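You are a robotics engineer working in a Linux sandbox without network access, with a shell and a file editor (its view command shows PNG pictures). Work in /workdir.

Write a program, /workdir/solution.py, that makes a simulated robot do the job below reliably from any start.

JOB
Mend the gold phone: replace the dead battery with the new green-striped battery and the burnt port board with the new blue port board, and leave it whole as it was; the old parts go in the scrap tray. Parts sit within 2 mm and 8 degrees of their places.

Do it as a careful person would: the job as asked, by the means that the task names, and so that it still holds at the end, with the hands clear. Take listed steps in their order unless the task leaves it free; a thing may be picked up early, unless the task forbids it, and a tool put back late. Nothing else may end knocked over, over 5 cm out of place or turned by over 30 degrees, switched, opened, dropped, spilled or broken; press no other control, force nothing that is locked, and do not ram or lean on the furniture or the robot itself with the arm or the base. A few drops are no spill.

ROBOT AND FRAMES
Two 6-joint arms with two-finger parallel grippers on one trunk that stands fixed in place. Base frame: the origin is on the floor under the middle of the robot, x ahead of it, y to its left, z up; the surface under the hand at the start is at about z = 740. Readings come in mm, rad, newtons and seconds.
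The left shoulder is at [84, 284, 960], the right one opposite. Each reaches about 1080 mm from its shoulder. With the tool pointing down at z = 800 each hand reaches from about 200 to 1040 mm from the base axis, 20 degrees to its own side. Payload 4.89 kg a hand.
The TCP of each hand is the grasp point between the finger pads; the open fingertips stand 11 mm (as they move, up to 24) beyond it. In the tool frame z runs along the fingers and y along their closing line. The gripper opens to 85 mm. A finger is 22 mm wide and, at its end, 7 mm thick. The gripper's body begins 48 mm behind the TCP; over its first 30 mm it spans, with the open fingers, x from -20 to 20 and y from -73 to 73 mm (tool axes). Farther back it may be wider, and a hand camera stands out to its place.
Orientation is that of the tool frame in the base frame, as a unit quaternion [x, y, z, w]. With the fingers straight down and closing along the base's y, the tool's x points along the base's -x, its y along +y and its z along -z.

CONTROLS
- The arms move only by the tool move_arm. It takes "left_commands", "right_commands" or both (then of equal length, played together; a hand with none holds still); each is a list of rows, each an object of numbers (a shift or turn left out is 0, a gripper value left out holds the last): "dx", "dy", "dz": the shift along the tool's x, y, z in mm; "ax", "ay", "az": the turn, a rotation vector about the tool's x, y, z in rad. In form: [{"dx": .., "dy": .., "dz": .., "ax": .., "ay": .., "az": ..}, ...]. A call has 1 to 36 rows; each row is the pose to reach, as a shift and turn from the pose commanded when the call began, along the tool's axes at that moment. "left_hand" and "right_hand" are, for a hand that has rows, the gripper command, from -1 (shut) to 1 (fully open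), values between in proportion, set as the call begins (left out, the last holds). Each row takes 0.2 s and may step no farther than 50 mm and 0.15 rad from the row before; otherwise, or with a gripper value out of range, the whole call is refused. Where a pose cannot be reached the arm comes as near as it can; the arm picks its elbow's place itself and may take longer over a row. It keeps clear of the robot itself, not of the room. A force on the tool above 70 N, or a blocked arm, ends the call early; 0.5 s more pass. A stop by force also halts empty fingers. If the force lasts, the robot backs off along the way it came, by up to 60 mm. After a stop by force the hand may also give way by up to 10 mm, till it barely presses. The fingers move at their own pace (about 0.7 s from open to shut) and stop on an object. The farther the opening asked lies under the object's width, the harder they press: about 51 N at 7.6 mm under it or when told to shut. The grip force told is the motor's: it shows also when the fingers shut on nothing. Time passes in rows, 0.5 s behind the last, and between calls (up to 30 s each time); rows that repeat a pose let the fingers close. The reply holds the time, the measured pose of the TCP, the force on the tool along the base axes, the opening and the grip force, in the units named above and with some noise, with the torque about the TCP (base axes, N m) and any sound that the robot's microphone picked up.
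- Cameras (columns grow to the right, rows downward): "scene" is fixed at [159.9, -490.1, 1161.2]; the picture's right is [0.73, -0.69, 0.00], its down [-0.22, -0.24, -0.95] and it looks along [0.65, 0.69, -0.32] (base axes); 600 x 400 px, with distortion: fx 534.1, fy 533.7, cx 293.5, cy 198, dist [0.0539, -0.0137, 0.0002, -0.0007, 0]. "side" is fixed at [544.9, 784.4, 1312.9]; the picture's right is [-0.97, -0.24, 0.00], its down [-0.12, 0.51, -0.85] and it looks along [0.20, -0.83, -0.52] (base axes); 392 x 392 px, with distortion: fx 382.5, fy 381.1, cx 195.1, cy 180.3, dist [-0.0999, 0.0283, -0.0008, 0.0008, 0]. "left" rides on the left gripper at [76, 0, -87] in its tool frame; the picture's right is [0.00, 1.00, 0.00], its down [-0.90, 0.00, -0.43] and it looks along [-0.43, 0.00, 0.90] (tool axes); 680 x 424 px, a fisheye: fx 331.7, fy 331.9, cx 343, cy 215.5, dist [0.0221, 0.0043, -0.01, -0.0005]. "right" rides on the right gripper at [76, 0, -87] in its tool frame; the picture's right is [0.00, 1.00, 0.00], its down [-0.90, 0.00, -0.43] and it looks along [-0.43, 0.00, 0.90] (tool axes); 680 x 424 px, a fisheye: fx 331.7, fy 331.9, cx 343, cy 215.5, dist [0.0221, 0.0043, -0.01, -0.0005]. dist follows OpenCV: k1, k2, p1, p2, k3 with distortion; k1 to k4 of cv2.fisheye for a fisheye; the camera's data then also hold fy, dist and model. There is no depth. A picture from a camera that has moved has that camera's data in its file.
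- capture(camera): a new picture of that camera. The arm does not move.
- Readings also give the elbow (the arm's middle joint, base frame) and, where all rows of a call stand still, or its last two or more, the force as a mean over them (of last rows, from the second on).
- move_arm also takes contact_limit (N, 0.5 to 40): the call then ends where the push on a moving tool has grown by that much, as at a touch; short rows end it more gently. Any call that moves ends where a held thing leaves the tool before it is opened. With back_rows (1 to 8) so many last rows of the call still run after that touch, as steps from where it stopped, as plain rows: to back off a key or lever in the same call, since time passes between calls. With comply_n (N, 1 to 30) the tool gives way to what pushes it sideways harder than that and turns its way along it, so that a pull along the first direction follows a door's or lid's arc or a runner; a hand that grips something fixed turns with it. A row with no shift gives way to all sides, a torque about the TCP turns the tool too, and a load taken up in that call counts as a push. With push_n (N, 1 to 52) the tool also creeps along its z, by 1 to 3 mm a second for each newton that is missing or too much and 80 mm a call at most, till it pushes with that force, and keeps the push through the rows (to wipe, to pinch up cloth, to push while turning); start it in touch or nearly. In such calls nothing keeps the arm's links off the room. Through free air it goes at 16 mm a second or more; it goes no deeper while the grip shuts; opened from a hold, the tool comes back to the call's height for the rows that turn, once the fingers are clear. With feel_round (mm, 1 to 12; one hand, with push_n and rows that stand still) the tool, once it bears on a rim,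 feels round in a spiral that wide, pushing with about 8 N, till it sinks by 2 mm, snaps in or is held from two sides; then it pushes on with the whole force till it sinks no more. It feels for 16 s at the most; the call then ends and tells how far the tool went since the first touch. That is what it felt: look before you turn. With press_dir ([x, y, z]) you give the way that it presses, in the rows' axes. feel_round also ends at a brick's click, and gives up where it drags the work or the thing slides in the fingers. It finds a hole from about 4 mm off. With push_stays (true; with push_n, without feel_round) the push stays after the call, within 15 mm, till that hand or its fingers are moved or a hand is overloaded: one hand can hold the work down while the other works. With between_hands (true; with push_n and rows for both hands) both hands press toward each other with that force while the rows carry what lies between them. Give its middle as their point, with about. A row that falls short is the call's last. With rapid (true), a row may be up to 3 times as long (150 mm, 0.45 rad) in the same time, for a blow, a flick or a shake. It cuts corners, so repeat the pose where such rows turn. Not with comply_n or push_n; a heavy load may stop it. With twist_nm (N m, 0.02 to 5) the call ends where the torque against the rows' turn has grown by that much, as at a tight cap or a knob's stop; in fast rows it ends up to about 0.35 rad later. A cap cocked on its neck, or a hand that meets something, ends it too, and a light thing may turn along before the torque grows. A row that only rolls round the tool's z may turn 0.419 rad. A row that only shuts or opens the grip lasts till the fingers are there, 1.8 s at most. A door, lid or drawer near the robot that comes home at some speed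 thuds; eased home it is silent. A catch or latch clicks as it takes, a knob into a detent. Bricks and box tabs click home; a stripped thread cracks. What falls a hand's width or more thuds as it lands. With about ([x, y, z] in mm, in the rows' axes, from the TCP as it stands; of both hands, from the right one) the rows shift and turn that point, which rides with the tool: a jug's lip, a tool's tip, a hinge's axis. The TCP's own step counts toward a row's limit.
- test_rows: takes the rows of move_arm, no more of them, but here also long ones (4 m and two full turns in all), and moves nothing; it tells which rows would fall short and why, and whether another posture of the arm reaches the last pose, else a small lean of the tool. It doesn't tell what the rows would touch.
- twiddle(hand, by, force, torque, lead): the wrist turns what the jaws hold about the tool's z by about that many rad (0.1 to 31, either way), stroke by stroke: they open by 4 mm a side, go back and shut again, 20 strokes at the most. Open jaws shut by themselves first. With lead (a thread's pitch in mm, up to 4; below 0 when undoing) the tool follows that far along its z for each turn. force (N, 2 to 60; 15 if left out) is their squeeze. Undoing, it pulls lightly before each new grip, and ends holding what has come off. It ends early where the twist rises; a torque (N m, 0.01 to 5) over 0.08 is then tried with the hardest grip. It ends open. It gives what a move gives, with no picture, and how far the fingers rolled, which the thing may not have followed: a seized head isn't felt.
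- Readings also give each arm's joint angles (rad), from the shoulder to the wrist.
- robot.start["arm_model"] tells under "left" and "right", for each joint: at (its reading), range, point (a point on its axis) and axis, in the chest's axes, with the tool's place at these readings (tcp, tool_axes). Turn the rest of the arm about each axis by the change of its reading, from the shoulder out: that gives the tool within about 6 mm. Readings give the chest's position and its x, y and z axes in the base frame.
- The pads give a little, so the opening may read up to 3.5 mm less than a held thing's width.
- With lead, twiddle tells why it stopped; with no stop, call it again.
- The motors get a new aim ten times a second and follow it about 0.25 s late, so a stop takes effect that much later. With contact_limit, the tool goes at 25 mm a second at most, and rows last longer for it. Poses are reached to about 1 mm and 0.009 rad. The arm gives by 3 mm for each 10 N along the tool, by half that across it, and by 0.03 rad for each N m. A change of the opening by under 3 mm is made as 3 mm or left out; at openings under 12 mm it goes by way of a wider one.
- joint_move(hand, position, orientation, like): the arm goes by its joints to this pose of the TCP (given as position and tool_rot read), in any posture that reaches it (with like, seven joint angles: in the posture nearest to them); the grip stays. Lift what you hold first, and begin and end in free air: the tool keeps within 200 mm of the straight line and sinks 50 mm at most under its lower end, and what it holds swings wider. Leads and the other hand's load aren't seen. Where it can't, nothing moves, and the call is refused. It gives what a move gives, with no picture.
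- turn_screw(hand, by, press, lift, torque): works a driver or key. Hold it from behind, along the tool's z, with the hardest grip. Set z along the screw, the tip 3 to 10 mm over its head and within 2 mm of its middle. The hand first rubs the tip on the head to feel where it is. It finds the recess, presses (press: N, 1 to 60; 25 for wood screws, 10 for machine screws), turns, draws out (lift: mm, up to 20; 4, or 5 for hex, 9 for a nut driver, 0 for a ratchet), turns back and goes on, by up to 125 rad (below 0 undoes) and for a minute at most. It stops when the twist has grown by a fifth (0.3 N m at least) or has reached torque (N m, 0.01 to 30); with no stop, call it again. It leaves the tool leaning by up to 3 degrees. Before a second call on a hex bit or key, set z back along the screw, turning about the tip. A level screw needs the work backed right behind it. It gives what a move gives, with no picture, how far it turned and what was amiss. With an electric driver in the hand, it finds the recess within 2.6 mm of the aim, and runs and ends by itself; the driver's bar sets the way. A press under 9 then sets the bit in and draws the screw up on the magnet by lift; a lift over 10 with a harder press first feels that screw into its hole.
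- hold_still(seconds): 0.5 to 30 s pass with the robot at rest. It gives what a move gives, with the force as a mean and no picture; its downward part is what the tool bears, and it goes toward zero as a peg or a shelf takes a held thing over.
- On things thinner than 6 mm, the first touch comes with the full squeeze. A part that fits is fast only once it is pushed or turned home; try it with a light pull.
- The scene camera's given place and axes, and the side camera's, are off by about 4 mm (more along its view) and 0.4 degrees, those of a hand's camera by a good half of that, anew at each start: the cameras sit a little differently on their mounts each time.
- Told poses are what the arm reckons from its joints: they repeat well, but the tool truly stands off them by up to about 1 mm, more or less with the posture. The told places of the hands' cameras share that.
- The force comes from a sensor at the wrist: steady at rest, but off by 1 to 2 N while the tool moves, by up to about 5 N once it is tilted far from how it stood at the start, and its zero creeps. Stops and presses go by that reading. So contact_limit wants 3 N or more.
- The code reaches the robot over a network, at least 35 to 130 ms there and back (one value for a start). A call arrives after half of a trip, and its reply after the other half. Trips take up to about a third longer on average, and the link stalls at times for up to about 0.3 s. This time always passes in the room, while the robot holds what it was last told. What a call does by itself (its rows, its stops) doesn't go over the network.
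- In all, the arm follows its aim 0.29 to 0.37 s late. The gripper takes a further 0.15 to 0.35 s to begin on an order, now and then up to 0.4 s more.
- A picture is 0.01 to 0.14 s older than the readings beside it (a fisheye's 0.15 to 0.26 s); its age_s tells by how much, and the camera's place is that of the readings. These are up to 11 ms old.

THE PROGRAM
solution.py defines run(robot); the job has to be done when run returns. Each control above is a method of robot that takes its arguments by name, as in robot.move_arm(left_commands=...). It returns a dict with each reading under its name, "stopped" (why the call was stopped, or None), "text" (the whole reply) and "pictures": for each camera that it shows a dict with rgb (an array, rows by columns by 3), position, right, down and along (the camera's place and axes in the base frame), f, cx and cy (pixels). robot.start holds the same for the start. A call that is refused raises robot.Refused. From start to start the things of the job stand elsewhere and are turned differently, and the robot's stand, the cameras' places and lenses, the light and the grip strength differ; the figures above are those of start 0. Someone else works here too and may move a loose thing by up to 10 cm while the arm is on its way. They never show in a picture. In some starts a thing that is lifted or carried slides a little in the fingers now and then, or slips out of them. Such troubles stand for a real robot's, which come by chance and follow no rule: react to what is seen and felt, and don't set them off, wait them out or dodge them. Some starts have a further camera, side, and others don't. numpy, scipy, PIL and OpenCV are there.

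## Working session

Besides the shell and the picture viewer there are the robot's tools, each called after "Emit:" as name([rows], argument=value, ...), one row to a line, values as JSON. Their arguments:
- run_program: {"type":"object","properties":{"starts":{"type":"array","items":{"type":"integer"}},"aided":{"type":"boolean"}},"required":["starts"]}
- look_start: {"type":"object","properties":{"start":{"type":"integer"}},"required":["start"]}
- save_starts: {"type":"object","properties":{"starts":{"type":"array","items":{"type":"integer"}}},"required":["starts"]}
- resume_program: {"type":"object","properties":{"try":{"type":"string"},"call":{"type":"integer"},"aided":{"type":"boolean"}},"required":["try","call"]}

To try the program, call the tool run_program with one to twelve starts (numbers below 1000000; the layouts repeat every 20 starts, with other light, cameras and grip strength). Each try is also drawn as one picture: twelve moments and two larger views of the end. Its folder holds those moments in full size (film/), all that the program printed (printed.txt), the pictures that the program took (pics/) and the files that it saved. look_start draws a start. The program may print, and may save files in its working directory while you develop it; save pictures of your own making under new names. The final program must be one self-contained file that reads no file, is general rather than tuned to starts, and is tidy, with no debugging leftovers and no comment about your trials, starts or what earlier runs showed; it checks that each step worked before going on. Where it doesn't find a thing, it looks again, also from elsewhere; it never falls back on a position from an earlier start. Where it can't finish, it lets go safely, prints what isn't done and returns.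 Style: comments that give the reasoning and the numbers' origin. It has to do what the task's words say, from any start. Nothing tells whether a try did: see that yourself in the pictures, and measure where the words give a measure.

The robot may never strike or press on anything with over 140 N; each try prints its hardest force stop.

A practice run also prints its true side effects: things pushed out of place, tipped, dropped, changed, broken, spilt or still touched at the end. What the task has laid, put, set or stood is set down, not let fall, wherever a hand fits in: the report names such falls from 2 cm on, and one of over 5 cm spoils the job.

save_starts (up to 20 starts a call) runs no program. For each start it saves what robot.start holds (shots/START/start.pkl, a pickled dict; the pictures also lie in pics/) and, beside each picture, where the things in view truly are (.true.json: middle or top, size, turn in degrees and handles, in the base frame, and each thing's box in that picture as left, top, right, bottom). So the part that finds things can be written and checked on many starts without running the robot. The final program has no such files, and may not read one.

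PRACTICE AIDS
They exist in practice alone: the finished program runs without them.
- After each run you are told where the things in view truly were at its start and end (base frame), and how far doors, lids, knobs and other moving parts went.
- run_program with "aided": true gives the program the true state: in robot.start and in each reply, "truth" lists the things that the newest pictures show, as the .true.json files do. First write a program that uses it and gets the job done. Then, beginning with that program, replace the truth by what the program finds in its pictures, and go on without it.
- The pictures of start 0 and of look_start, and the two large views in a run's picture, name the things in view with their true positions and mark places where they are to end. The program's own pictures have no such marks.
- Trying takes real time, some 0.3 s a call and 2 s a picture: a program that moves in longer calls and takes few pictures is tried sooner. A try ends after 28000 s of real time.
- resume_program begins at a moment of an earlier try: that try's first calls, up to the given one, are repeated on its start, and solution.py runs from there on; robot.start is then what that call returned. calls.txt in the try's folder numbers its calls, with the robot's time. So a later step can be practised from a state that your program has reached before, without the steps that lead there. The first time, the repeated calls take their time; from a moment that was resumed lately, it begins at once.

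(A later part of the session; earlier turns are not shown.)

Emit:
run_program(starts=[41,42,43,44,45,46,47,48,49,50,51,52])

```text
start 41: the program ran to its end; ended at 951 s after 535 calls; force stops 0; side effects: none; picture: runs/042_start41/film.png
truly, at the start (base frame, mm): green-striped battery middle [585.0, 94.0, 755.0], turned -112.0 degrees; blue port board middle [546.0, 10.0, 755.0], turned -112.0 degrees; phone mid frame middle [739.0, 147.0, 765.0], turned -90.0 degrees; gold back shell middle [739.0, 147.0, 767.0], turned -90.0 degrees; scrap top [815.0, -26.0, 744.0], turned -92.0 degrees; spares rest middle [563.0, 51.0, 746.0], turned -112.0 degrees; new display middle [572.0, -382.0, 753.0], turned 180.0 degrees; yellow sim card middle [681.0, 575.0, 753.0], turned -90.0 degrees; ribbed rest middle [759.0, 347.0, 745.0], turned -90.0 degrees; display rest middle [622.0, -382.0, 746.0], turned -90.0 degrees; rubber press pad middle [677.0, -382.0, 757.0], turned -90.0 degrees; scrap tray middle [815.0, -26.0, 752.0], turned -92.0 degrees; coin motor middle [754.0, 567.0, 755.0], turned -90.0 degrees; ringer speaker middle [681.0, 647.0, 755.0], turned -90.0 degrees; white torch module middle [754.0, 619.0, 755.0], turned -90.0 degrees; steel board shield middle [831.0, 575.0, 755.0], turned -90.0 degrees
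truly, at the end (base frame, mm): green-striped battery middle [737.0, 147.0, 765.0], turned -90.0 degrees; blue port board middle [691.0, 147.0, 766.0], turned -90.0 degrees; phone mid frame middle [739.0, 147.0, 765.0], turned -90.0 degrees; gold back shell middle [739.0, 147.0, 767.0], turned -90.0 degrees; dead battery middle [814.0, -41.0, 746.0], turned -92.0 degrees; burnt port board middle [811.0, 19.0, 746.0], turned -2.0 degrees; scrap top [815.0, -26.0, 744.0], turned -92.0 degrees; scrap tray middle [815.0, -26.0, 752.0], turned -92.0 degrees; leaflet middle [1014.0, 183.0, 873.0], turned -93.0 degrees; new display middle [572.0, -382.0, 753.0], turned 180.0 degrees; spares rest middle [563.0, 51.0, 746.0], turned -112.0 degrees; red frame middle [637.0, -617.0, 756.0], turned 180.0 degrees; display rest middle [622.0, -382.0, 746.0], turned -90.0 degrees; rubber press pad middle [677.0, -382.0, 757.0], turned -90.0 degrees; ribbed rest middle [759.0, 347.0, 745.0], turned -90.0 degrees; drip tray middle [807.0, -427.0, 749.0], turned -90.0 degrees
The phone is mended.

start 42: the program ran to its end; ended at 1172 s after 653 calls; force stops 0; side effects: none; picture: runs/042_start42/film.png
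truly, at the start (base frame, mm): green-striped battery middle [637.0, -14.0, 755.0], turned -106.0 degrees; blue port board middle [607.0, -102.0, 755.0], turned -106.0 degrees; phone mid frame middle [739.0, 147.0, 765.0], turned -90.0 degrees; gold back shell middle [739.0, 147.0, 767.0], turned -90.0 degrees; scrap top [819.0, -62.0, 744.0], turned -101.0 degrees; ribbed rest middle [759.0, 347.0, 745.0], turned -90.0 degrees; spares rest middle [619.0, -59.0, 746.0], turned -106.0 degrees; yellow sim card middle [681.0, 575.0, 753.0], turned -90.0 degrees; new display middle [572.0, -382.0, 753.0], turned 180.0 degrees; coin motor middle [754.0, 567.0, 755.0], turned -90.0 degrees; display rest middle [622.0, -382.0, 746.0], turned -90.0 degrees; rubber press pad middle [677.0, -382.0, 757.0], turned -90.0 degrees; scrap tray middle [819.0, -62.0, 752.0], turned -101.0 degrees; white torch module middle [754.0, 619.0, 755.0], turned -90.0 degrees; steel board shield middle [831.0, 575.0, 755.0], turned -90.0 degrees; ringer speaker middle [681.0, 647.0, 755.0], turned -90.0 degrees
truly, at the end (base frame, mm): green-striped battery middle [737.0, 147.0, 765.0], turned -90.0 degrees; blue port board middle [690.0, 147.0, 766.0], turned -90.0 degrees; phone mid frame middle [739.0, 147.0, 765.0], turned -90.0 degrees; gold back shell middle [739.0, 147.0, 767.0], turned -90.0 degrees; dead battery middle [811.0, -73.0, 746.0], turned -11.0 degrees; burnt port board middle [823.0, -18.0, 746.0], turned -12.0 degrees; scrap top [817.0, -63.0, 744.0], turned -102.0 degrees; scrap tray middle [817.0, -63.0, 752.0], turned -102.0 degrees; leaflet middle [1022.0, 95.0, 873.0], turned -92.0 degrees; spares rest middle [619.0, -59.0, 746.0], turned -106.0 degrees;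 new display middle [572.0, -382.0, 753.0], turned 180.0 degrees; red frame middle [637.0, -617.0, 756.0], turned 180.0 degrees; display rest middle [622.0, -382.0, 746.0], turned -90.0 degrees; rubber press pad middle [677.0, -382.0, 757.0], turned -90.0 degrees; ribbed rest middle [759.0, 347.0, 745.0], turned -90.0 degrees; drip tray middle [807.0, -427.0, 749.0], turned -90.0 degrees
the dead battery slipped out of the fingers; trying again
the dead battery is not where it was a moment ago; trying again
the fingers missed the buzzer motor; trying again
the blue port board slipped out of the fingers; trying again
The phone is mended.

start 43: the program ran to its end; ended at 946 s after 535 calls; force stops 0; side effects: none; picture: runs/042_start43/film.png
truly, at the start (base frame, mm): green-striped battery middle [604.0, -14.0, 755.0], turned -71.0 degrees; blue port board middle [632.0, -103.0, 755.0], turned -71.0 degrees; phone mid frame middle [739.0, 147.0, 765.0], turned -90.0 degrees; gold back shell middle [739.0, 147.0, 767.0], turned -90.0 degrees; scrap top [821.0, -48.0, 744.0], turned -97.0 degrees; spares rest middle [617.0, -61.0, 746.0], turned -71.0 degrees; rubber press pad middle [677.0, -382.0, 757.0], turned -90.0 degrees; new display middle [572.0, -382.0, 753.0], turned 180.0 degrees; display rest middle [622.0, -382.0, 746.0], turned -90.0 degrees; scrap tray middle [821.0, -48.0, 752.0], turned -97.0 degrees; ribbed rest middle [759.0, 347.0, 745.0], turned -90.0 degrees; yellow sim card middle [681.0, 575.0, 753.0], turned -90.0 degrees; drip tray middle [807.0, -427.0, 749.0], turned -90.0 degrees; coin motor middle [754.0, 567.0, 755.0], turned -90.0 degrees
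truly, at the end (base frame, mm): green-striped battery middle [737.0, 147.0, 765.0], turned -90.0 degrees; blue port board middle [690.0, 147.0, 766.0], turned -90.0 degrees; phone mid frame middle [739.0, 147.0, 765.0], turned -90.0 degrees; gold back shell middle [739.0, 147.0, 767.0], turned -90.0 degrees; dead battery middle [818.0, -62.0, 746.0], turned -98.0 degrees; burnt port board middle [821.0, -3.0, 746.0], turned -8.0 degrees; scrap top [821.0, -48.0, 744.0], turned -97.0 degrees; scrap tray middle [821.0, -48.0, 752.0], turned -97.0 degrees; leaflet middle [1014.0, 155.0, 873.0], turned -87.0 degrees; spares rest middle [617.0, -61.0, 746.0], turned -71.0 degrees; new display middle [572.0, -382.0, 753.0], turned 180.0 degrees; red frame middle [637.0, -617.0, 756.0], turned 180.0 degrees; display rest middle [622.0, -382.0, 746.0], turned -90.0 degrees; rubber press pad middle [677.0, -382.0, 757.0], turned -90.0 degrees; ribbed rest middle [759.0, 347.0, 745.0], turned -90.0 degrees; drip tray middle [807.0, -427.0, 749.0], turned -90.0 degrees
The phone is mended.

start 44: the program ran to its end; ended at 982 s after 575 calls; force stops 0; side effects: none; picture: runs/042_start44/film.png
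truly, at the start (base frame, mm): green-striped battery middle [636.0, 24.0, 755.0], turned -68.0 degrees; blue port board middle [667.0, -64.0, 755.0], turned -68.0 degrees; phone mid frame middle [739.0, 147.0, 765.0], turned -90.0 degrees; gold back shell middle [739.0, 147.0, 767.0], turned -90.0 degrees; scrap top [815.0, 6.0, 744.0], turned -86.0 degrees; ribbed rest middle [759.0, 347.0, 745.0], turned -90.0 degrees; yellow sim card middle [681.0, 575.0, 753.0], turned -90.0 degrees; rubber press pad middle [677.0, -382.0, 757.0], turned -90.0 degrees; coin motor middle [754.0, 567.0, 755.0], turned -90.0 degrees; new display middle [572.0, -382.0, 753.0], turned 180.0 degrees; display rest middle [622.0, -382.0, 746.0], turned -90.0 degrees; spares rest middle [650.0, -22.0, 746.0], turned -68.0 degrees; white torch module middle [754.0, 619.0, 755.0], turned -90.0 degrees; ringer speaker middle [681.0, 647.0, 755.0], turned -90.0 degrees; steel board shield middle [831.0, 575.0, 755.0], turned -90.0 degrees; module rest middle [759.0, 647.0, 746.0], turned -90.0 degrees
truly, at the end (base frame, mm): green-striped battery middle [737.0, 147.0, 765.0], turned -90.0 degrees; blue port board middle [690.0, 147.0, 766.0], turned -90.0 degrees; phone mid frame middle [739.0, 147.0, 765.0], turned -90.0 degrees; gold back shell middle [739.0, 147.0, 767.0], turned -90.0 degrees; dead battery middle [815.0, -8.0, 746.0], turned -86.0 degrees; burnt port board middle [808.0, 53.0, 746.0], turned 4.0 degrees; scrap top [815.0, 6.0, 744.0], turned -86.0 degrees; scrap tray middle [815.0, 6.0, 752.0], turned -86.0 degrees; leaflet middle [1013.0, 208.0, 873.0], turned -92.0 degrees; spares rest middle [650.0, -22.0, 746.0], turned -68.0 degrees; new display middle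 [572.0, -382.0, 753.0], turned 180.0 degrees; red frame middle [637.0, -617.0, 756.0], turned 180.0 degrees; display rest middle [622.0, -382.0, 746.0], turned -90.0 degrees; ribbed rest middle [759.0, 347.0, 745.0], turned -90.0 degrees; rubber press pad middle [677.0, -382.0, 757.0], turned -90.0 degrees; drip tray middle [807.0, -427.0, 749.0], turned -90.0 degrees
the steel retainer is not where it was a moment ago; trying again
The phone is mended.

start 45: the program ran to its end; ended at 975 s after 541 calls; force stops 0; side effects: none; picture: runs/042_start45/film.png
truly, at the start (base frame, mm): green-striped battery middle [648.0, 76.0, 755.0], turned -94.0 degrees; blue port board middle [637.0, -17.0, 755.0], turned -94.0 degrees; phone mid frame middle [739.0, 247.0, 765.0], turned -90.0 degrees; gold back shell middle [739.0, 247.0, 767.0], turned -90.0 degrees; scrap top [782.0, 19.0, 744.0], turned -92.0 degrees; yellow sim card middle [681.0, 675.0, 753.0], turned -90.0 degrees; ribbed rest middle [759.0, 447.0, 745.0], turned -90.0 degrees; ringer speaker middle [681.0, 747.0, 755.0], turned -90.0 degrees; spares rest middle [640.0, 28.0, 746.0], turned -94.0 degrees; module rest middle [759.0, 747.0, 746.0], turned -90.0 degrees; steel board shield middle [831.0, 675.0, 755.0], turned -90.0 degrees; square camera middle [754.0, 772.0, 755.0], turned -90.0 degrees; new display middle [572.0, -282.0, 753.0], turned 180.0 degrees; green menu pad middle [681.0, 822.0, 755.0], turned -90.0 degrees; display rest middle [622.0, -282.0, 746.0], turned -90.0 degrees; rubber press pad middle [677.0, -282.0, 757.0], turned -90.0 degrees
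truly, at the end (base frame, mm): green-striped battery middle [737.0, 247.0, 765.0], turned -90.0 degrees; blue port board middle [690.0, 247.0, 766.0], turned -90.0 degrees; phone mid frame middle [739.0, 247.0, 765.0], turned -90.0 degrees; gold back shell middle [739.0, 247.0, 767.0], turned -90.0 degrees; dead battery middle [780.0, 5.0, 746.0], turned -92.0 degrees; burnt port board middle [778.0, 64.0, 746.0], turned -2.0 degrees; scrap top [782.0, 19.0, 744.0], turned -92.0 degrees; scrap tray middle [782.0, 19.0, 752.0], turned -92.0 degrees; spares rest middle [640.0, 28.0, 746.0], turned -94.0 degrees; red frame middle [637.0, -517.0, 756.0], turned 180.0 degrees; leaflet middle [1029.0, 249.0, 873.0], turned -91.0 degrees; new display middle [572.0, -282.0, 753.0], turned 180.0 degrees; display rest middle [622.0, -282.0, 746.0], turned -90.0 degrees; rubber press pad middle [677.0, -282.0, 757.0], turned -90.0 degrees; ribbed rest middle [759.0, 447.0, 745.0], turned -90.0 degrees
The phone is mended.

start 46: the program ran to its end; ended at 1251 s after 668 calls; force stops 0; side effects: none; picture: runs/042_start46/film.png
truly, at the start (base frame, mm): green-striped battery middle [680.0, -18.0, 755.0], turned -92.0 degrees; blue port board middle [673.0, -111.0, 755.0], turned -92.0 degrees; phone mid frame middle [739.0, 147.0, 765.0], turned -90.0 degrees; gold back shell middle [739.0, 147.0, 767.0], turned -90.0 degrees; scrap top [867.0, -56.0, 744.0], turned -92.0 degrees; spares rest middle [674.0, -66.0, 746.0], turned -92.0 degrees; new display middle [572.0, -382.0, 753.0], turned 180.0 degrees; scrap tray middle [867.0, -56.0, 752.0], turned -92.0 degrees; display rest middle [622.0, -382.0, 746.0], turned -90.0 degrees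; rubber press pad middle [677.0, -382.0, 757.0], turned -90.0 degrees; ribbed rest middle [759.0, 347.0, 745.0], turned -90.0 degrees
truly, at the end (base frame, mm): green-striped battery middle [737.0, 147.0, 765.0], turned -90.0 degrees; blue port board middle [690.0, 146.0, 766.0], turned -90.0 degrees; steel buzzer motor middle [690.0, 134.0, 766.0], turned -90.0 degrees; phone mid frame middle [739.0, 147.0, 765.0], turned -90.0 degrees; orange ribbon bridge middle [733.0, 159.0, 767.0], turned -90.0 degrees; steel retainer middle [770.0, 148.0, 767.0], turned -90.0 degrees; black board guard middle [727.0, 206.0, 748.0], turned -68.0 degrees; loudspeaker unit middle [587.0, 113.0, 743.0], turned -90.0 degrees; gold back shell middle [538.0, 249.0, 744.0], turned -89.0 degrees; dead battery middle [866.0, -68.0, 746.0], turned -90.0 degrees; burnt port board middle [862.0, -10.0, 746.0], turned -2.0 degrees; scrap top [867.0, -56.0, 744.0], turned -92.0 degrees; ribbed rest middle [759.0, 347.0, 745.0], turned -90.0 degrees; coin motor middle [754.0, 567.0, 755.0], turned -90.0 degrees; steel board shield middle [831.0, 575.0, 755.0], turned -90.0 degrees; yellow sim card middle [681.0, 575.0, 753.0], turned -90.0 degrees
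the board guard lies askew; trying again
the board guard does not drop into its seat; trying again
the board guard slipped out of the fingers; trying again
Giving up: the board guard is nowhere to be seen. Not done: fit the board guard, fit the loudspeaker, fit the gold back shell, check on the dead battery, check on the burnt port board.

start 47: the program ran to its end; ended at 933 s after 544 calls; force stops 0; side effects: none; picture: runs/042_start47/film.png
truly, at the start (base frame, mm): green-striped battery middle [664.0, 11.0, 755.0], turned -112.0 degrees; blue port board middle [625.0, -74.0, 755.0], turned -112.0 degrees; phone mid frame middle [739.0, 147.0, 765.0], turned -90.0 degrees; gold back shell middle [739.0, 147.0, 767.0], turned -90.0 degrees; scrap top [822.0, -73.0, 744.0], turned -105.0 degrees; new display middle [572.0, -382.0, 753.0], turned 180.0 degrees; rubber press pad middle [677.0, -382.0, 757.0], turned -90.0 degrees; display rest middle [622.0, -382.0, 746.0], turned -90.0 degrees; spares rest middle [642.0, -32.0, 746.0], turned -112.0 degrees; yellow sim card middle [681.0, 575.0, 753.0], turned -90.0 degrees; scrap tray middle [822.0, -73.0, 752.0], turned -105.0 degrees; ribbed rest middle [759.0, 347.0, 745.0], turned -90.0 degrees; drip tray middle [807.0, -427.0, 749.0], turned -90.0 degrees
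truly, at the end (base frame, mm): green-striped battery middle [737.0, 147.0, 765.0], turned -90.0 degrees; blue port board middle [690.0, 147.0, 766.0], turned -91.0 degrees; phone mid frame middle [739.0, 147.0, 765.0], turned -90.0 degrees; gold back shell middle [739.0, 147.0, 767.0], turned -90.0 degrees; dead battery middle [818.0, -86.0, 746.0], turned -105.0 degrees; burnt port board middle [830.0, -28.0, 746.0], turned -16.0 degrees; scrap top [822.0, -73.0, 744.0], turned -105.0 degrees; scrap tray middle [822.0, -73.0, 752.0], turned -105.0 degrees; spares rest middle [642.0, -32.0, 746.0], turned -112.0 degrees; leaflet middle [1011.0, 155.0, 873.0], turned -91.0 degrees; new display middle [572.0, -382.0, 753.0], turned 180.0 degrees; red frame middle [637.0, -617.0, 756.0], turned 180.0 degrees; display rest middle [622.0, -382.0, 746.0], turned -90.0 degrees; rubber press pad middle [677.0, -382.0, 757.0], turned -90.0 degrees; ribbed rest middle [759.0, 347.0, 745.0], turned -90.0 degrees; drip tray middle [807.0, -427.0, 749.0], turned -90.0 degrees
The phone is mended.

start 48: the program ran to its end; ended at 1025 s after 577 calls; force stops 0; side effects: none; picture: runs/042_start48/film.png
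truly, at the start (base frame, mm): green-striped battery middle [583.0, 49.0, 755.0], turned -99.0 degrees; blue port board middle [565.0, -42.0, 755.0], turned -99.0 degrees; phone mid frame middle [739.0, 147.0, 765.0], turned -90.0 degrees; gold back shell middle [739.0, 147.0, 767.0], turned -90.0 degrees; scrap top [769.0, -37.0, 744.0], turned -107.0 degrees; ribbed rest middle [759.0, 347.0, 745.0], turned -90.0 degrees; spares rest middle [572.0, 2.0, 746.0], turned -99.0 degrees; coin motor middle [754.0, 567.0, 755.0], turned -90.0 degrees; yellow sim card middle [681.0, 575.0, 753.0], turned -90.0 degrees; scrap tray middle [769.0, -37.0, 752.0], turned -107.0 degrees; new display middle [572.0, -382.0, 753.0], turned 180.0 degrees; steel board shield middle [831.0, 575.0, 755.0], turned -90.0 degrees; white torch module middle [754.0, 619.0, 755.0], turned -90.0 degrees; display rest middle [622.0, -382.0, 746.0], turned -90.0 degrees; rubber press pad middle [677.0, -382.0, 757.0], turned -90.0 degrees; ringer speaker middle [681.0, 647.0, 755.0], turned -90.0 degrees
truly, at the end (base frame, mm): green-striped battery middle [737.0, 147.0, 765.0], turned -90.0 degrees; blue port board middle [690.0, 147.0, 766.0], turned -90.0 degrees; phone mid frame middle [739.0, 147.0, 765.0], turned -90.0 degrees; gold back shell middle [739.0, 147.0, 767.0], turned -90.0 degrees; dead battery middle [765.0, -50.0, 746.0], turned -107.0 degrees; burnt port board middle [778.0, 8.0, 746.0], turned -17.0 degrees; scrap top [769.0, -37.0, 744.0], turned -107.0 degrees; scrap tray middle [769.0, -37.0, 752.0], turned -107.0 degrees; leaflet middle [1021.0, 130.0, 873.0], turned -86.0 degrees; spares rest middle [572.0, 2.0, 746.0], turned -99.0 degrees; new display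 middle [572.0, -382.0, 753.0], turned 180.0 degrees; red frame middle [637.0, -617.0, 756.0], turned 180.0 degrees; display rest middle [622.0, -382.0, 746.0], turned -90.0 degrees; rubber press pad middle [677.0, -382.0, 757.0], turned -90.0 degrees; ribbed rest middle [759.0, 347.0, 745.0], turned -90.0 degrees; drip tray middle [807.0, -427.0, 749.0], turned -90.0 degrees
the steel retainer is not where it was a moment ago; trying again
The phone is mended.

start 49: the program ran to its end; ended at 957 s after 546 calls; force stops 0; side effects: none; picture: runs/042_start49/film.png
truly, at the start (base frame, mm): green-striped battery middle [671.0, -25.0, 755.0], turned -97.0 degrees; blue port board middle [655.0, -117.0, 755.0], turned -97.0 degrees; phone mid frame middle [739.0, 147.0, 765.0], turned -90.0 degrees; gold back shell middle [739.0, 147.0, 767.0], turned -90.0 degrees; scrap top [798.0, -30.0, 744.0], turned -88.0 degrees; spares rest middle [661.0, -72.0, 746.0], turned -97.0 degrees; new display middle [572.0, -382.0, 753.0], turned 180.0 degrees; display rest middle [622.0, -382.0, 746.0], turned -90.0 degrees; rubber press pad middle [677.0, -382.0, 757.0], turned -90.0 degrees; ribbed rest middle [759.0, 347.0, 745.0], turned -90.0 degrees; yellow sim card middle [681.0, 575.0, 753.0], turned -90.0 degrees; coin motor middle [754.0, 567.0, 755.0], turned -90.0 degrees; scrap tray middle [798.0, -30.0, 752.0], turned -88.0 degrees; white torch module middle [754.0, 619.0, 755.0], turned -90.0 degrees; ringer speaker middle [681.0, 647.0, 755.0], turned -90.0 degrees; steel board shield middle [831.0, 575.0, 755.0], turned -90.0 degrees
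truly, at the end (base frame, mm): green-striped battery middle [737.0, 147.0, 765.0], turned -90.0 degrees; blue port board middle [690.0, 147.0, 766.0], turned -90.0 degrees; phone mid frame middle [739.0, 147.0, 765.0], turned -90.0 degrees; gold back shell middle [739.0, 147.0, 767.0], turned -90.0 degrees; dead battery middle [797.0, -44.0, 746.0], turned -88.0 degrees; burnt port board middle [792.0, 15.0, 746.0], turned 2.0 degrees; scrap top [798.0, -30.0, 744.0], turned -88.0 degrees; scrap tray middle [798.0, -30.0, 752.0], turned -88.0 degrees; leaflet middle [1014.0, 103.0, 873.0], turned -93.0 degrees; spares rest middle [661.0, -72.0, 746.0], turned -97.0 degrees; new display middle [572.0, -382.0, 753.0], turned 180.0 degrees; red frame middle [637.0, -617.0, 756.0], turned 180.0 degrees; display rest middle [622.0, -382.0, 746.0], turned -90.0 degrees; rubber press pad middle [677.0, -382.0, 757.0], turned -90.0 degrees; ribbed rest middle [759.0, 347.0, 745.0], turned -90.0 degrees; drip tray middle [807.0, -427.0, 749.0], turned -90.0 degrees
The phone is mended.

start 50: the program ran to its end; ended at 946 s after 542 calls; force stops 0; side effects: none; picture: runs/042_start50/film.png
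truly, at the start (base frame, mm): green-striped battery middle [694.0, 24.0, 755.0], turned -81.0 degrees; blue port board middle [704.0, -69.0, 755.0], turned -81.0 degrees; phone mid frame middle [739.0, 147.0, 765.0], turned -90.0 degrees; gold back shell middle [739.0, 147.0, 767.0], turned -90.0 degrees; scrap top [836.0, -48.0, 744.0], turned -90.0 degrees; spares rest middle [698.0, -24.0, 746.0], turned -81.0 degrees; scrap tray middle [836.0, -48.0, 752.0], turned -90.0 degrees; rubber press pad middle [677.0, -382.0, 757.0], turned -90.0 degrees; new display middle [572.0, -382.0, 753.0], turned 180.0 degrees; display rest middle [622.0, -382.0, 746.0], turned -90.0 degrees; ribbed rest middle [759.0, 347.0, 745.0], turned -90.0 degrees; drip tray middle [807.0, -427.0, 749.0], turned -90.0 degrees; yellow sim card middle [681.0, 575.0, 753.0], turned -90.0 degrees
truly, at the end (base frame, mm): green-striped battery middle [737.0, 147.0, 765.0], turned -90.0 degrees; blue port board middle [690.0, 147.0, 766.0], turned -90.0 degrees; phone mid frame middle [739.0, 147.0, 765.0], turned -90.0 degrees; gold back shell middle [739.0, 147.0, 767.0], turned -90.0 degrees; dead battery middle [837.0, -63.0, 746.0], turned -90.0 degrees; burnt port board middle [832.0, -3.0, 746.0], turned 0.0 degrees; scrap top [836.0, -49.0, 744.0], turned -90.0 degrees; scrap tray middle [836.0, -49.0, 752.0], turned -90.0 degrees; spares rest middle [698.0, -24.0, 746.0], turned -81.0 degrees; leaflet middle [1009.0, 176.0, 873.0], turned -91.0 degrees; new display middle [572.0, -382.0, 753.0], turned 180.0 degrees; red frame middle [637.0, -617.0, 756.0], turned 180.0 degrees; display rest middle [622.0, -382.0, 746.0], turned -90.0 degrees; rubber press pad middle [677.0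, -382.0, 757.0], turned -90.0 degrees; ribbed rest middle [759.0, 347.0, 745.0], turned -90.0 degrees; drip tray middle [807.0, -427.0, 749.0], turned -90.0 degrees
The phone is mended.

start 51: the program ran to its end; ended at 947 s after 561 calls; force stops 0; side effects: none; picture: runs/042_start51/film.png
truly, at the start (base frame, mm): green-striped battery middle [647.0, 86.0, 755.0], turned -84.0 degrees; blue port board middle [653.0, -6.0, 755.0], turned -84.0 degrees; phone mid frame middle [739.0, 247.0, 765.0], turned -90.0 degrees; gold back shell middle [739.0, 247.0, 767.0], turned -90.0 degrees; scrap top [789.0, 109.0, 744.0], turned -88.0 degrees; spares rest middle [648.0, 38.0, 746.0], turned -84.0 degrees; ribbed rest middle [759.0, 447.0, 745.0], turned -90.0 degrees; new display middle [572.0, -282.0, 753.0], turned 180.0 degrees; scrap tray middle [789.0, 109.0, 752.0], turned -88.0 degrees; display rest middle [622.0, -282.0, 746.0], turned -90.0 degrees; rubber press pad middle [677.0, -282.0, 757.0], turned -90.0 degrees; yellow sim card middle [681.0, 675.0, 753.0], turned -90.0 degrees
truly, at the end (base frame, mm): green-striped battery middle [737.0, 247.0, 765.0], turned -90.0 degrees; blue port board middle [690.0, 247.0, 766.0], turned -90.0 degrees; phone mid frame middle [739.0, 247.0, 765.0], turned -90.0 degrees; gold back shell middle [739.0, 247.0, 767.0], turned -90.0 degrees; dead battery middle [789.0, 95.0, 746.0], turned -87.0 degrees; burnt port board middle [784.0, 155.0, 746.0], turned 2.0 degrees; scrap top [789.0, 109.0, 744.0], turned -88.0 degrees; scrap tray middle [789.0, 109.0, 752.0], turned -88.0 degrees; leaflet middle [1027.0, 206.0, 873.0], turned -93.0 degrees; spares rest middle [648.0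, 38.0, 746.0], turned -84.0 degrees; red frame middle [637.0, -517.0, 756.0], turned 180.0 degrees; ribbed rest middle [759.0, 447.0, 745.0], turned -90.0 degrees; new display middle [572.0, -282.0, 753.0], turned 180.0 degrees; display rest middle [622.0, -282.0, 746.0], turned -90.0 degrees; rubber press pad middle [677.0, -282.0, 757.0], turned -90.0 degrees
the buzzer motor slipped out of the fingers; trying again
The phone is mended.

start 52: the program ran to its end; ended at 1081 s after 621 calls; force stops 1, the hardest at 70 N; side effects: none; picture: runs/042_start52/film.png
truly, at the start (base frame, mm): green-striped battery middle [617.0, 13.0, 755.0], turned -125.0 degrees; blue port board middle [561.0, -61.0, 755.0], turned -125.0 degrees; phone mid frame middle [739.0, 147.0, 765.0], turned -90.0 degrees; gold back shell middle [739.0, 147.0, 767.0], turned -90.0 degrees; scrap top [786.0, -108.0, 744.0], turned -127.0 degrees; spares rest middle [587.0, -24.0, 746.0], turned -125.0 degrees; scrap tray middle [786.0, -108.0, 752.0], turned -127.0 degrees; new display middle [572.0, -382.0, 753.0], turned 180.0 degrees; yellow sim card middle [681.0, 575.0, 753.0], turned -90.0 degrees; ribbed rest middle [759.0, 347.0, 745.0], turned -90.0 degrees; rubber press pad middle [677.0, -382.0, 757.0], turned -90.0 degrees; display rest middle [622.0, -382.0, 746.0], turned -90.0 degrees; coin motor middle [754.0, 567.0, 755.0], turned -90.0 degrees; ringer speaker middle [681.0, 647.0, 755.0], turned -90.0 degrees; white torch module middle [754.0, 619.0, 755.0], turned -90.0 degrees
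truly, at the end (base frame, mm): green-striped battery middle [737.0, 147.0, 765.0], turned -90.0 degrees; blue port board middle [690.0, 147.0, 766.0], turned -90.0 degrees; phone mid frame middle [739.0, 147.0, 765.0], turned -90.0 degrees; gold back shell middle [739.0, 147.0, 767.0], turned -90.0 degrees; dead battery middle [777.0, -120.0, 746.0], turned -127.0 degrees; burnt port board middle [811.0, -70.0, 746.0], turned -40.0 degrees; scrap top [786.0, -108.0, 744.0], turned -127.0 degrees; scrap tray middle [786.0, -108.0, 752.0], turned -127.0 degrees; leaflet middle [1014.0, 57.0, 873.0], turned -93.0 degrees; spares rest middle [587.0, -24.0, 746.0], turned -125.0 degrees; new display middle [572.0, -382.0, 753.0], turned 180.0 degrees; red frame middle [637.0, -617.0, 756.0], turned 180.0 degrees; display rest middle [622.0, -382.0, 746.0], turned -90.0 degrees; rubber press pad middle [677.0, -382.0, 757.0], turned -90.0 degrees; drip tray middle [807.0, -427.0, 749.0], turned -90.0 degrees
the green-striped battery slipped out of the fingers; trying again
the ribbon bridge has slid in the fingers; trying again
The phone is mended.
```

```bash
cd /workdir && cmp solution.py tmp/solution_042.py && echo same && ls runs | tail -15 && ls runs/042_start46 && cat runs/042_start46/printed.txt && ls runs/042_start46/pics | wc -l && wc -l src/*
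```

```text
same
041_start4
041_start5
041_start8
042_start41
042_start42
042_start43
042_start44
042_start45
042_start46
042_start47
042_start48
042_start49
042_start50
042_start51
042_start52
calls.txt
film
film.png
pics
printed.txt
solution.py
the board guard lies askew; trying again
the board guard does not drop into its seat; trying again
the board guard slipped out of the fingers; trying again
Giving up: the board guard is nowhere to be seen. Not done: fit the board guard, fit the loudspeaker, fit the gold back shell, check on the dead battery, check on the burnt port board.
358
  195 src/a_motion.py
  374 src/b_vision.py
   23 src/c_models.py
  163 src/c_parts.py
   19 src/cbase.py
   29 src/chaos.py
   53 src/collect.py
  511 src/d_job.py
   25 src/dev.py
   26 src/exp.py
 1418 total
```

```bash
cd /workdir && cat vt.py && cat ver.py && cat final.sh build.sh ed.py
```

```text
import sys;sys.path.insert(0,'/workdir')
import json,os,glob,re,ast
for f in ('a_motion','dev','b_vision','c_parts'): exec(open(f'/workdir/src/{f}.py').read())
PARTS={p.name:p for p in list(globals().values()) if isinstance(p,Part)}
def loadpic(png):
    d=json.load(open(png[:-4]+'.json')); d={k:(np.array(v) if isinstance(v,list) else v) for k,v in d.items()}
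    d['rgb']=cv2.imread(png)[:,:,::-1].copy(); return d
class Run:
    def __init__(s,name):
        s.name=name;f=f'/workdir/runs/{name}/log.txt';s.lines=open(f if os.path.exists(f) else f.replace('log.txt','printed.txt')).read().splitlines()
        fs=sorted(glob.glob(f'/workdir/runs/{name}/pics/*_left.png'),key=lambda f:int(os.path.basename(f).split('_')[0]))
        s.files=[f for f in fs if '/000_' not in f]   # index 0 is the eye capture
        s.open={int(l.split()[1]):float(l.split()[2]) for l in s.lines if l.startswith('PIC')}
        fs=fs[:len(fs)-sum(l.startswith('TRUTH') for l in s.lines)];s.files=([None]+fs)[-len(s.open)-1:]
        st=[l for l in s.lines if l.startswith('STATE')]
        if st: s.mount,s.phone,s.eye=(np.array(a) for a in ast.literal_eval(st[-1][6:].replace(']] [[',']],[[')))
    def view(s,n,mount=None): return View(loadpic(s.files[n]),s.eye,s.mount if mount is None else mount,s.open[n])
    def fits(s):
        n=0
        for l in s.lines:
            if l.startswith('PIC'): n=int(l.split()[1])
            if l.startswith('   FIT'):
                a=[x.strip() for x in l.split('|')];yield n,a[0][4:],PARTS[a[1]],level(*ast.literal_eval(a[3][3:])),a[2]
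def show(view,frame,hx,hy,cell,looks=None,pose=None,grid=True,reach=.7,gamma=1):
    im=np.clip(np.nan_to_num(view.plan(frame,hx,hy,cell)),0,255);im=(255*(im/255)**gamma).astype(np.uint8)[::-1,::-1,::-1].copy()
    H,W=im.shape[:2]
    def px(x,y): return (int(round((W-1)/2-y/cell)),int(round((H-1)/2-x/cell)))
    if grid:
        for g in range(-int(hx//5)*5,int(hx)+1,5):
            u,v=px(g,hy);cv2.line(im,(0,v),(6,v),(0,255,255),1);cv2.putText(im,str(g),(8,v+4),0,.35,(0,255,255),1)
        for g in range(-int(hy//5)*5,int(hy)+1,5):
            u,v=px(hx,g);cv2.line(im,(u,0),(u,6),(0,255,255),1)
            if g%10==0: cv2.putText(im,str(g),(u-8,18),0,.35,(0,255,255),1)
    if looks is not None:
        idx,off,w,n=find_edges(view,looks,pose,reach);o=dict(zip(idx,off))
        P=apply(pose,looks.points);C=view.camera[:3,3]
        P=apply(inverse(frame),P);C=apply(inverse(frame),C);P=C+(P-C)*(C[2]/(C[2]-P[:,2]))[:,None]
        for i,p in enumerate(P):
            cv2.circle(im,px(p[0],p[1]),1,(255,0,255) if i not in o else (0,255,0) if abs(o[i])<.4 else (0,0,255),-1)
    return im
def tile(ims,cols,out='/workdir/tmp/m.png'):
    rows=[]
    for k in range(0,len(ims),cols):
        r=ims[k:k+cols];h=max(i.shape[0] for i in r);rows.append(np.hstack([cv2.copyMakeBorder(i,0,h-i.shape[0],0,2,0) for i in r]))
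    w=max(r.shape[1] for r in rows);cv2.imwrite(out,np.vstack([cv2.copyMakeBorder(r,0,2,0,w-r.shape[1],0) for r in rows]))
from vt import *
ims=[]
names=sorted((os.path.basename(d) for d in glob.glob(f'runs/{sys.argv[1]}_start*')),key=lambda s:int(s.split('start')[1]))
for name in names:
    r=Run(name);last={}
    for n,tag,p,pose,a in r.fits():
        if tag.strip()=='placed': last[p.name]=n
    col=[]
    for k in ('steel retainer','loudspeaker'):
        if k in last: col.append(show(r.view(last[k]),shifted(r.phone,dz=-3),68,34,.42,grid=False))
    if col:
        im=np.vstack(col);cv2.putText(im,name[9:],(4,14),0,.5,(0,255,255),2);ims.append(im)
    pr=[l.split() for l in r.lines if l.startswith('   proud')]
    fin={}
    for l in r.lines:
        m=re.match(r'   proud (.*?) (-?\d+\.\d+) (.*)',l)
        if m: fin[m[1].split()[-1]]=(m[2]+('s' if 'snap' in m[3] else ''))
    print(name,fin)
tile(ims,12)
#!/bin/bash
# the final build: no dev.py, no lines marked DEV
cd /workdir
cat src/a_motion.py src/b_vision.py src/c_parts.py src/d_job.py | grep -v '# DEV$' > ${1:-solution.py}
python -c "import ast,sys;ast.parse(open('${1:-solution.py}').read())"
#!/bin/bash
cd /workdir
cat src/a_motion.py src/dev.py src/b_vision.py src/c_parts.py src/d_job.py > solution.py
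python -c "import ast;ast.parse(open('solution.py').read())"
A,B,C,D='/workdir/src/a_motion.py','/workdir/src/b_vision.py','/workdir/src/c_parts.py','/workdir/src/d_job.py'
def sub(f,a,b):
    s=open(f).read(); assert s.count(a)==1,(f,s.count(a),a); open(f,'w').write(s.replace(a,b))
```

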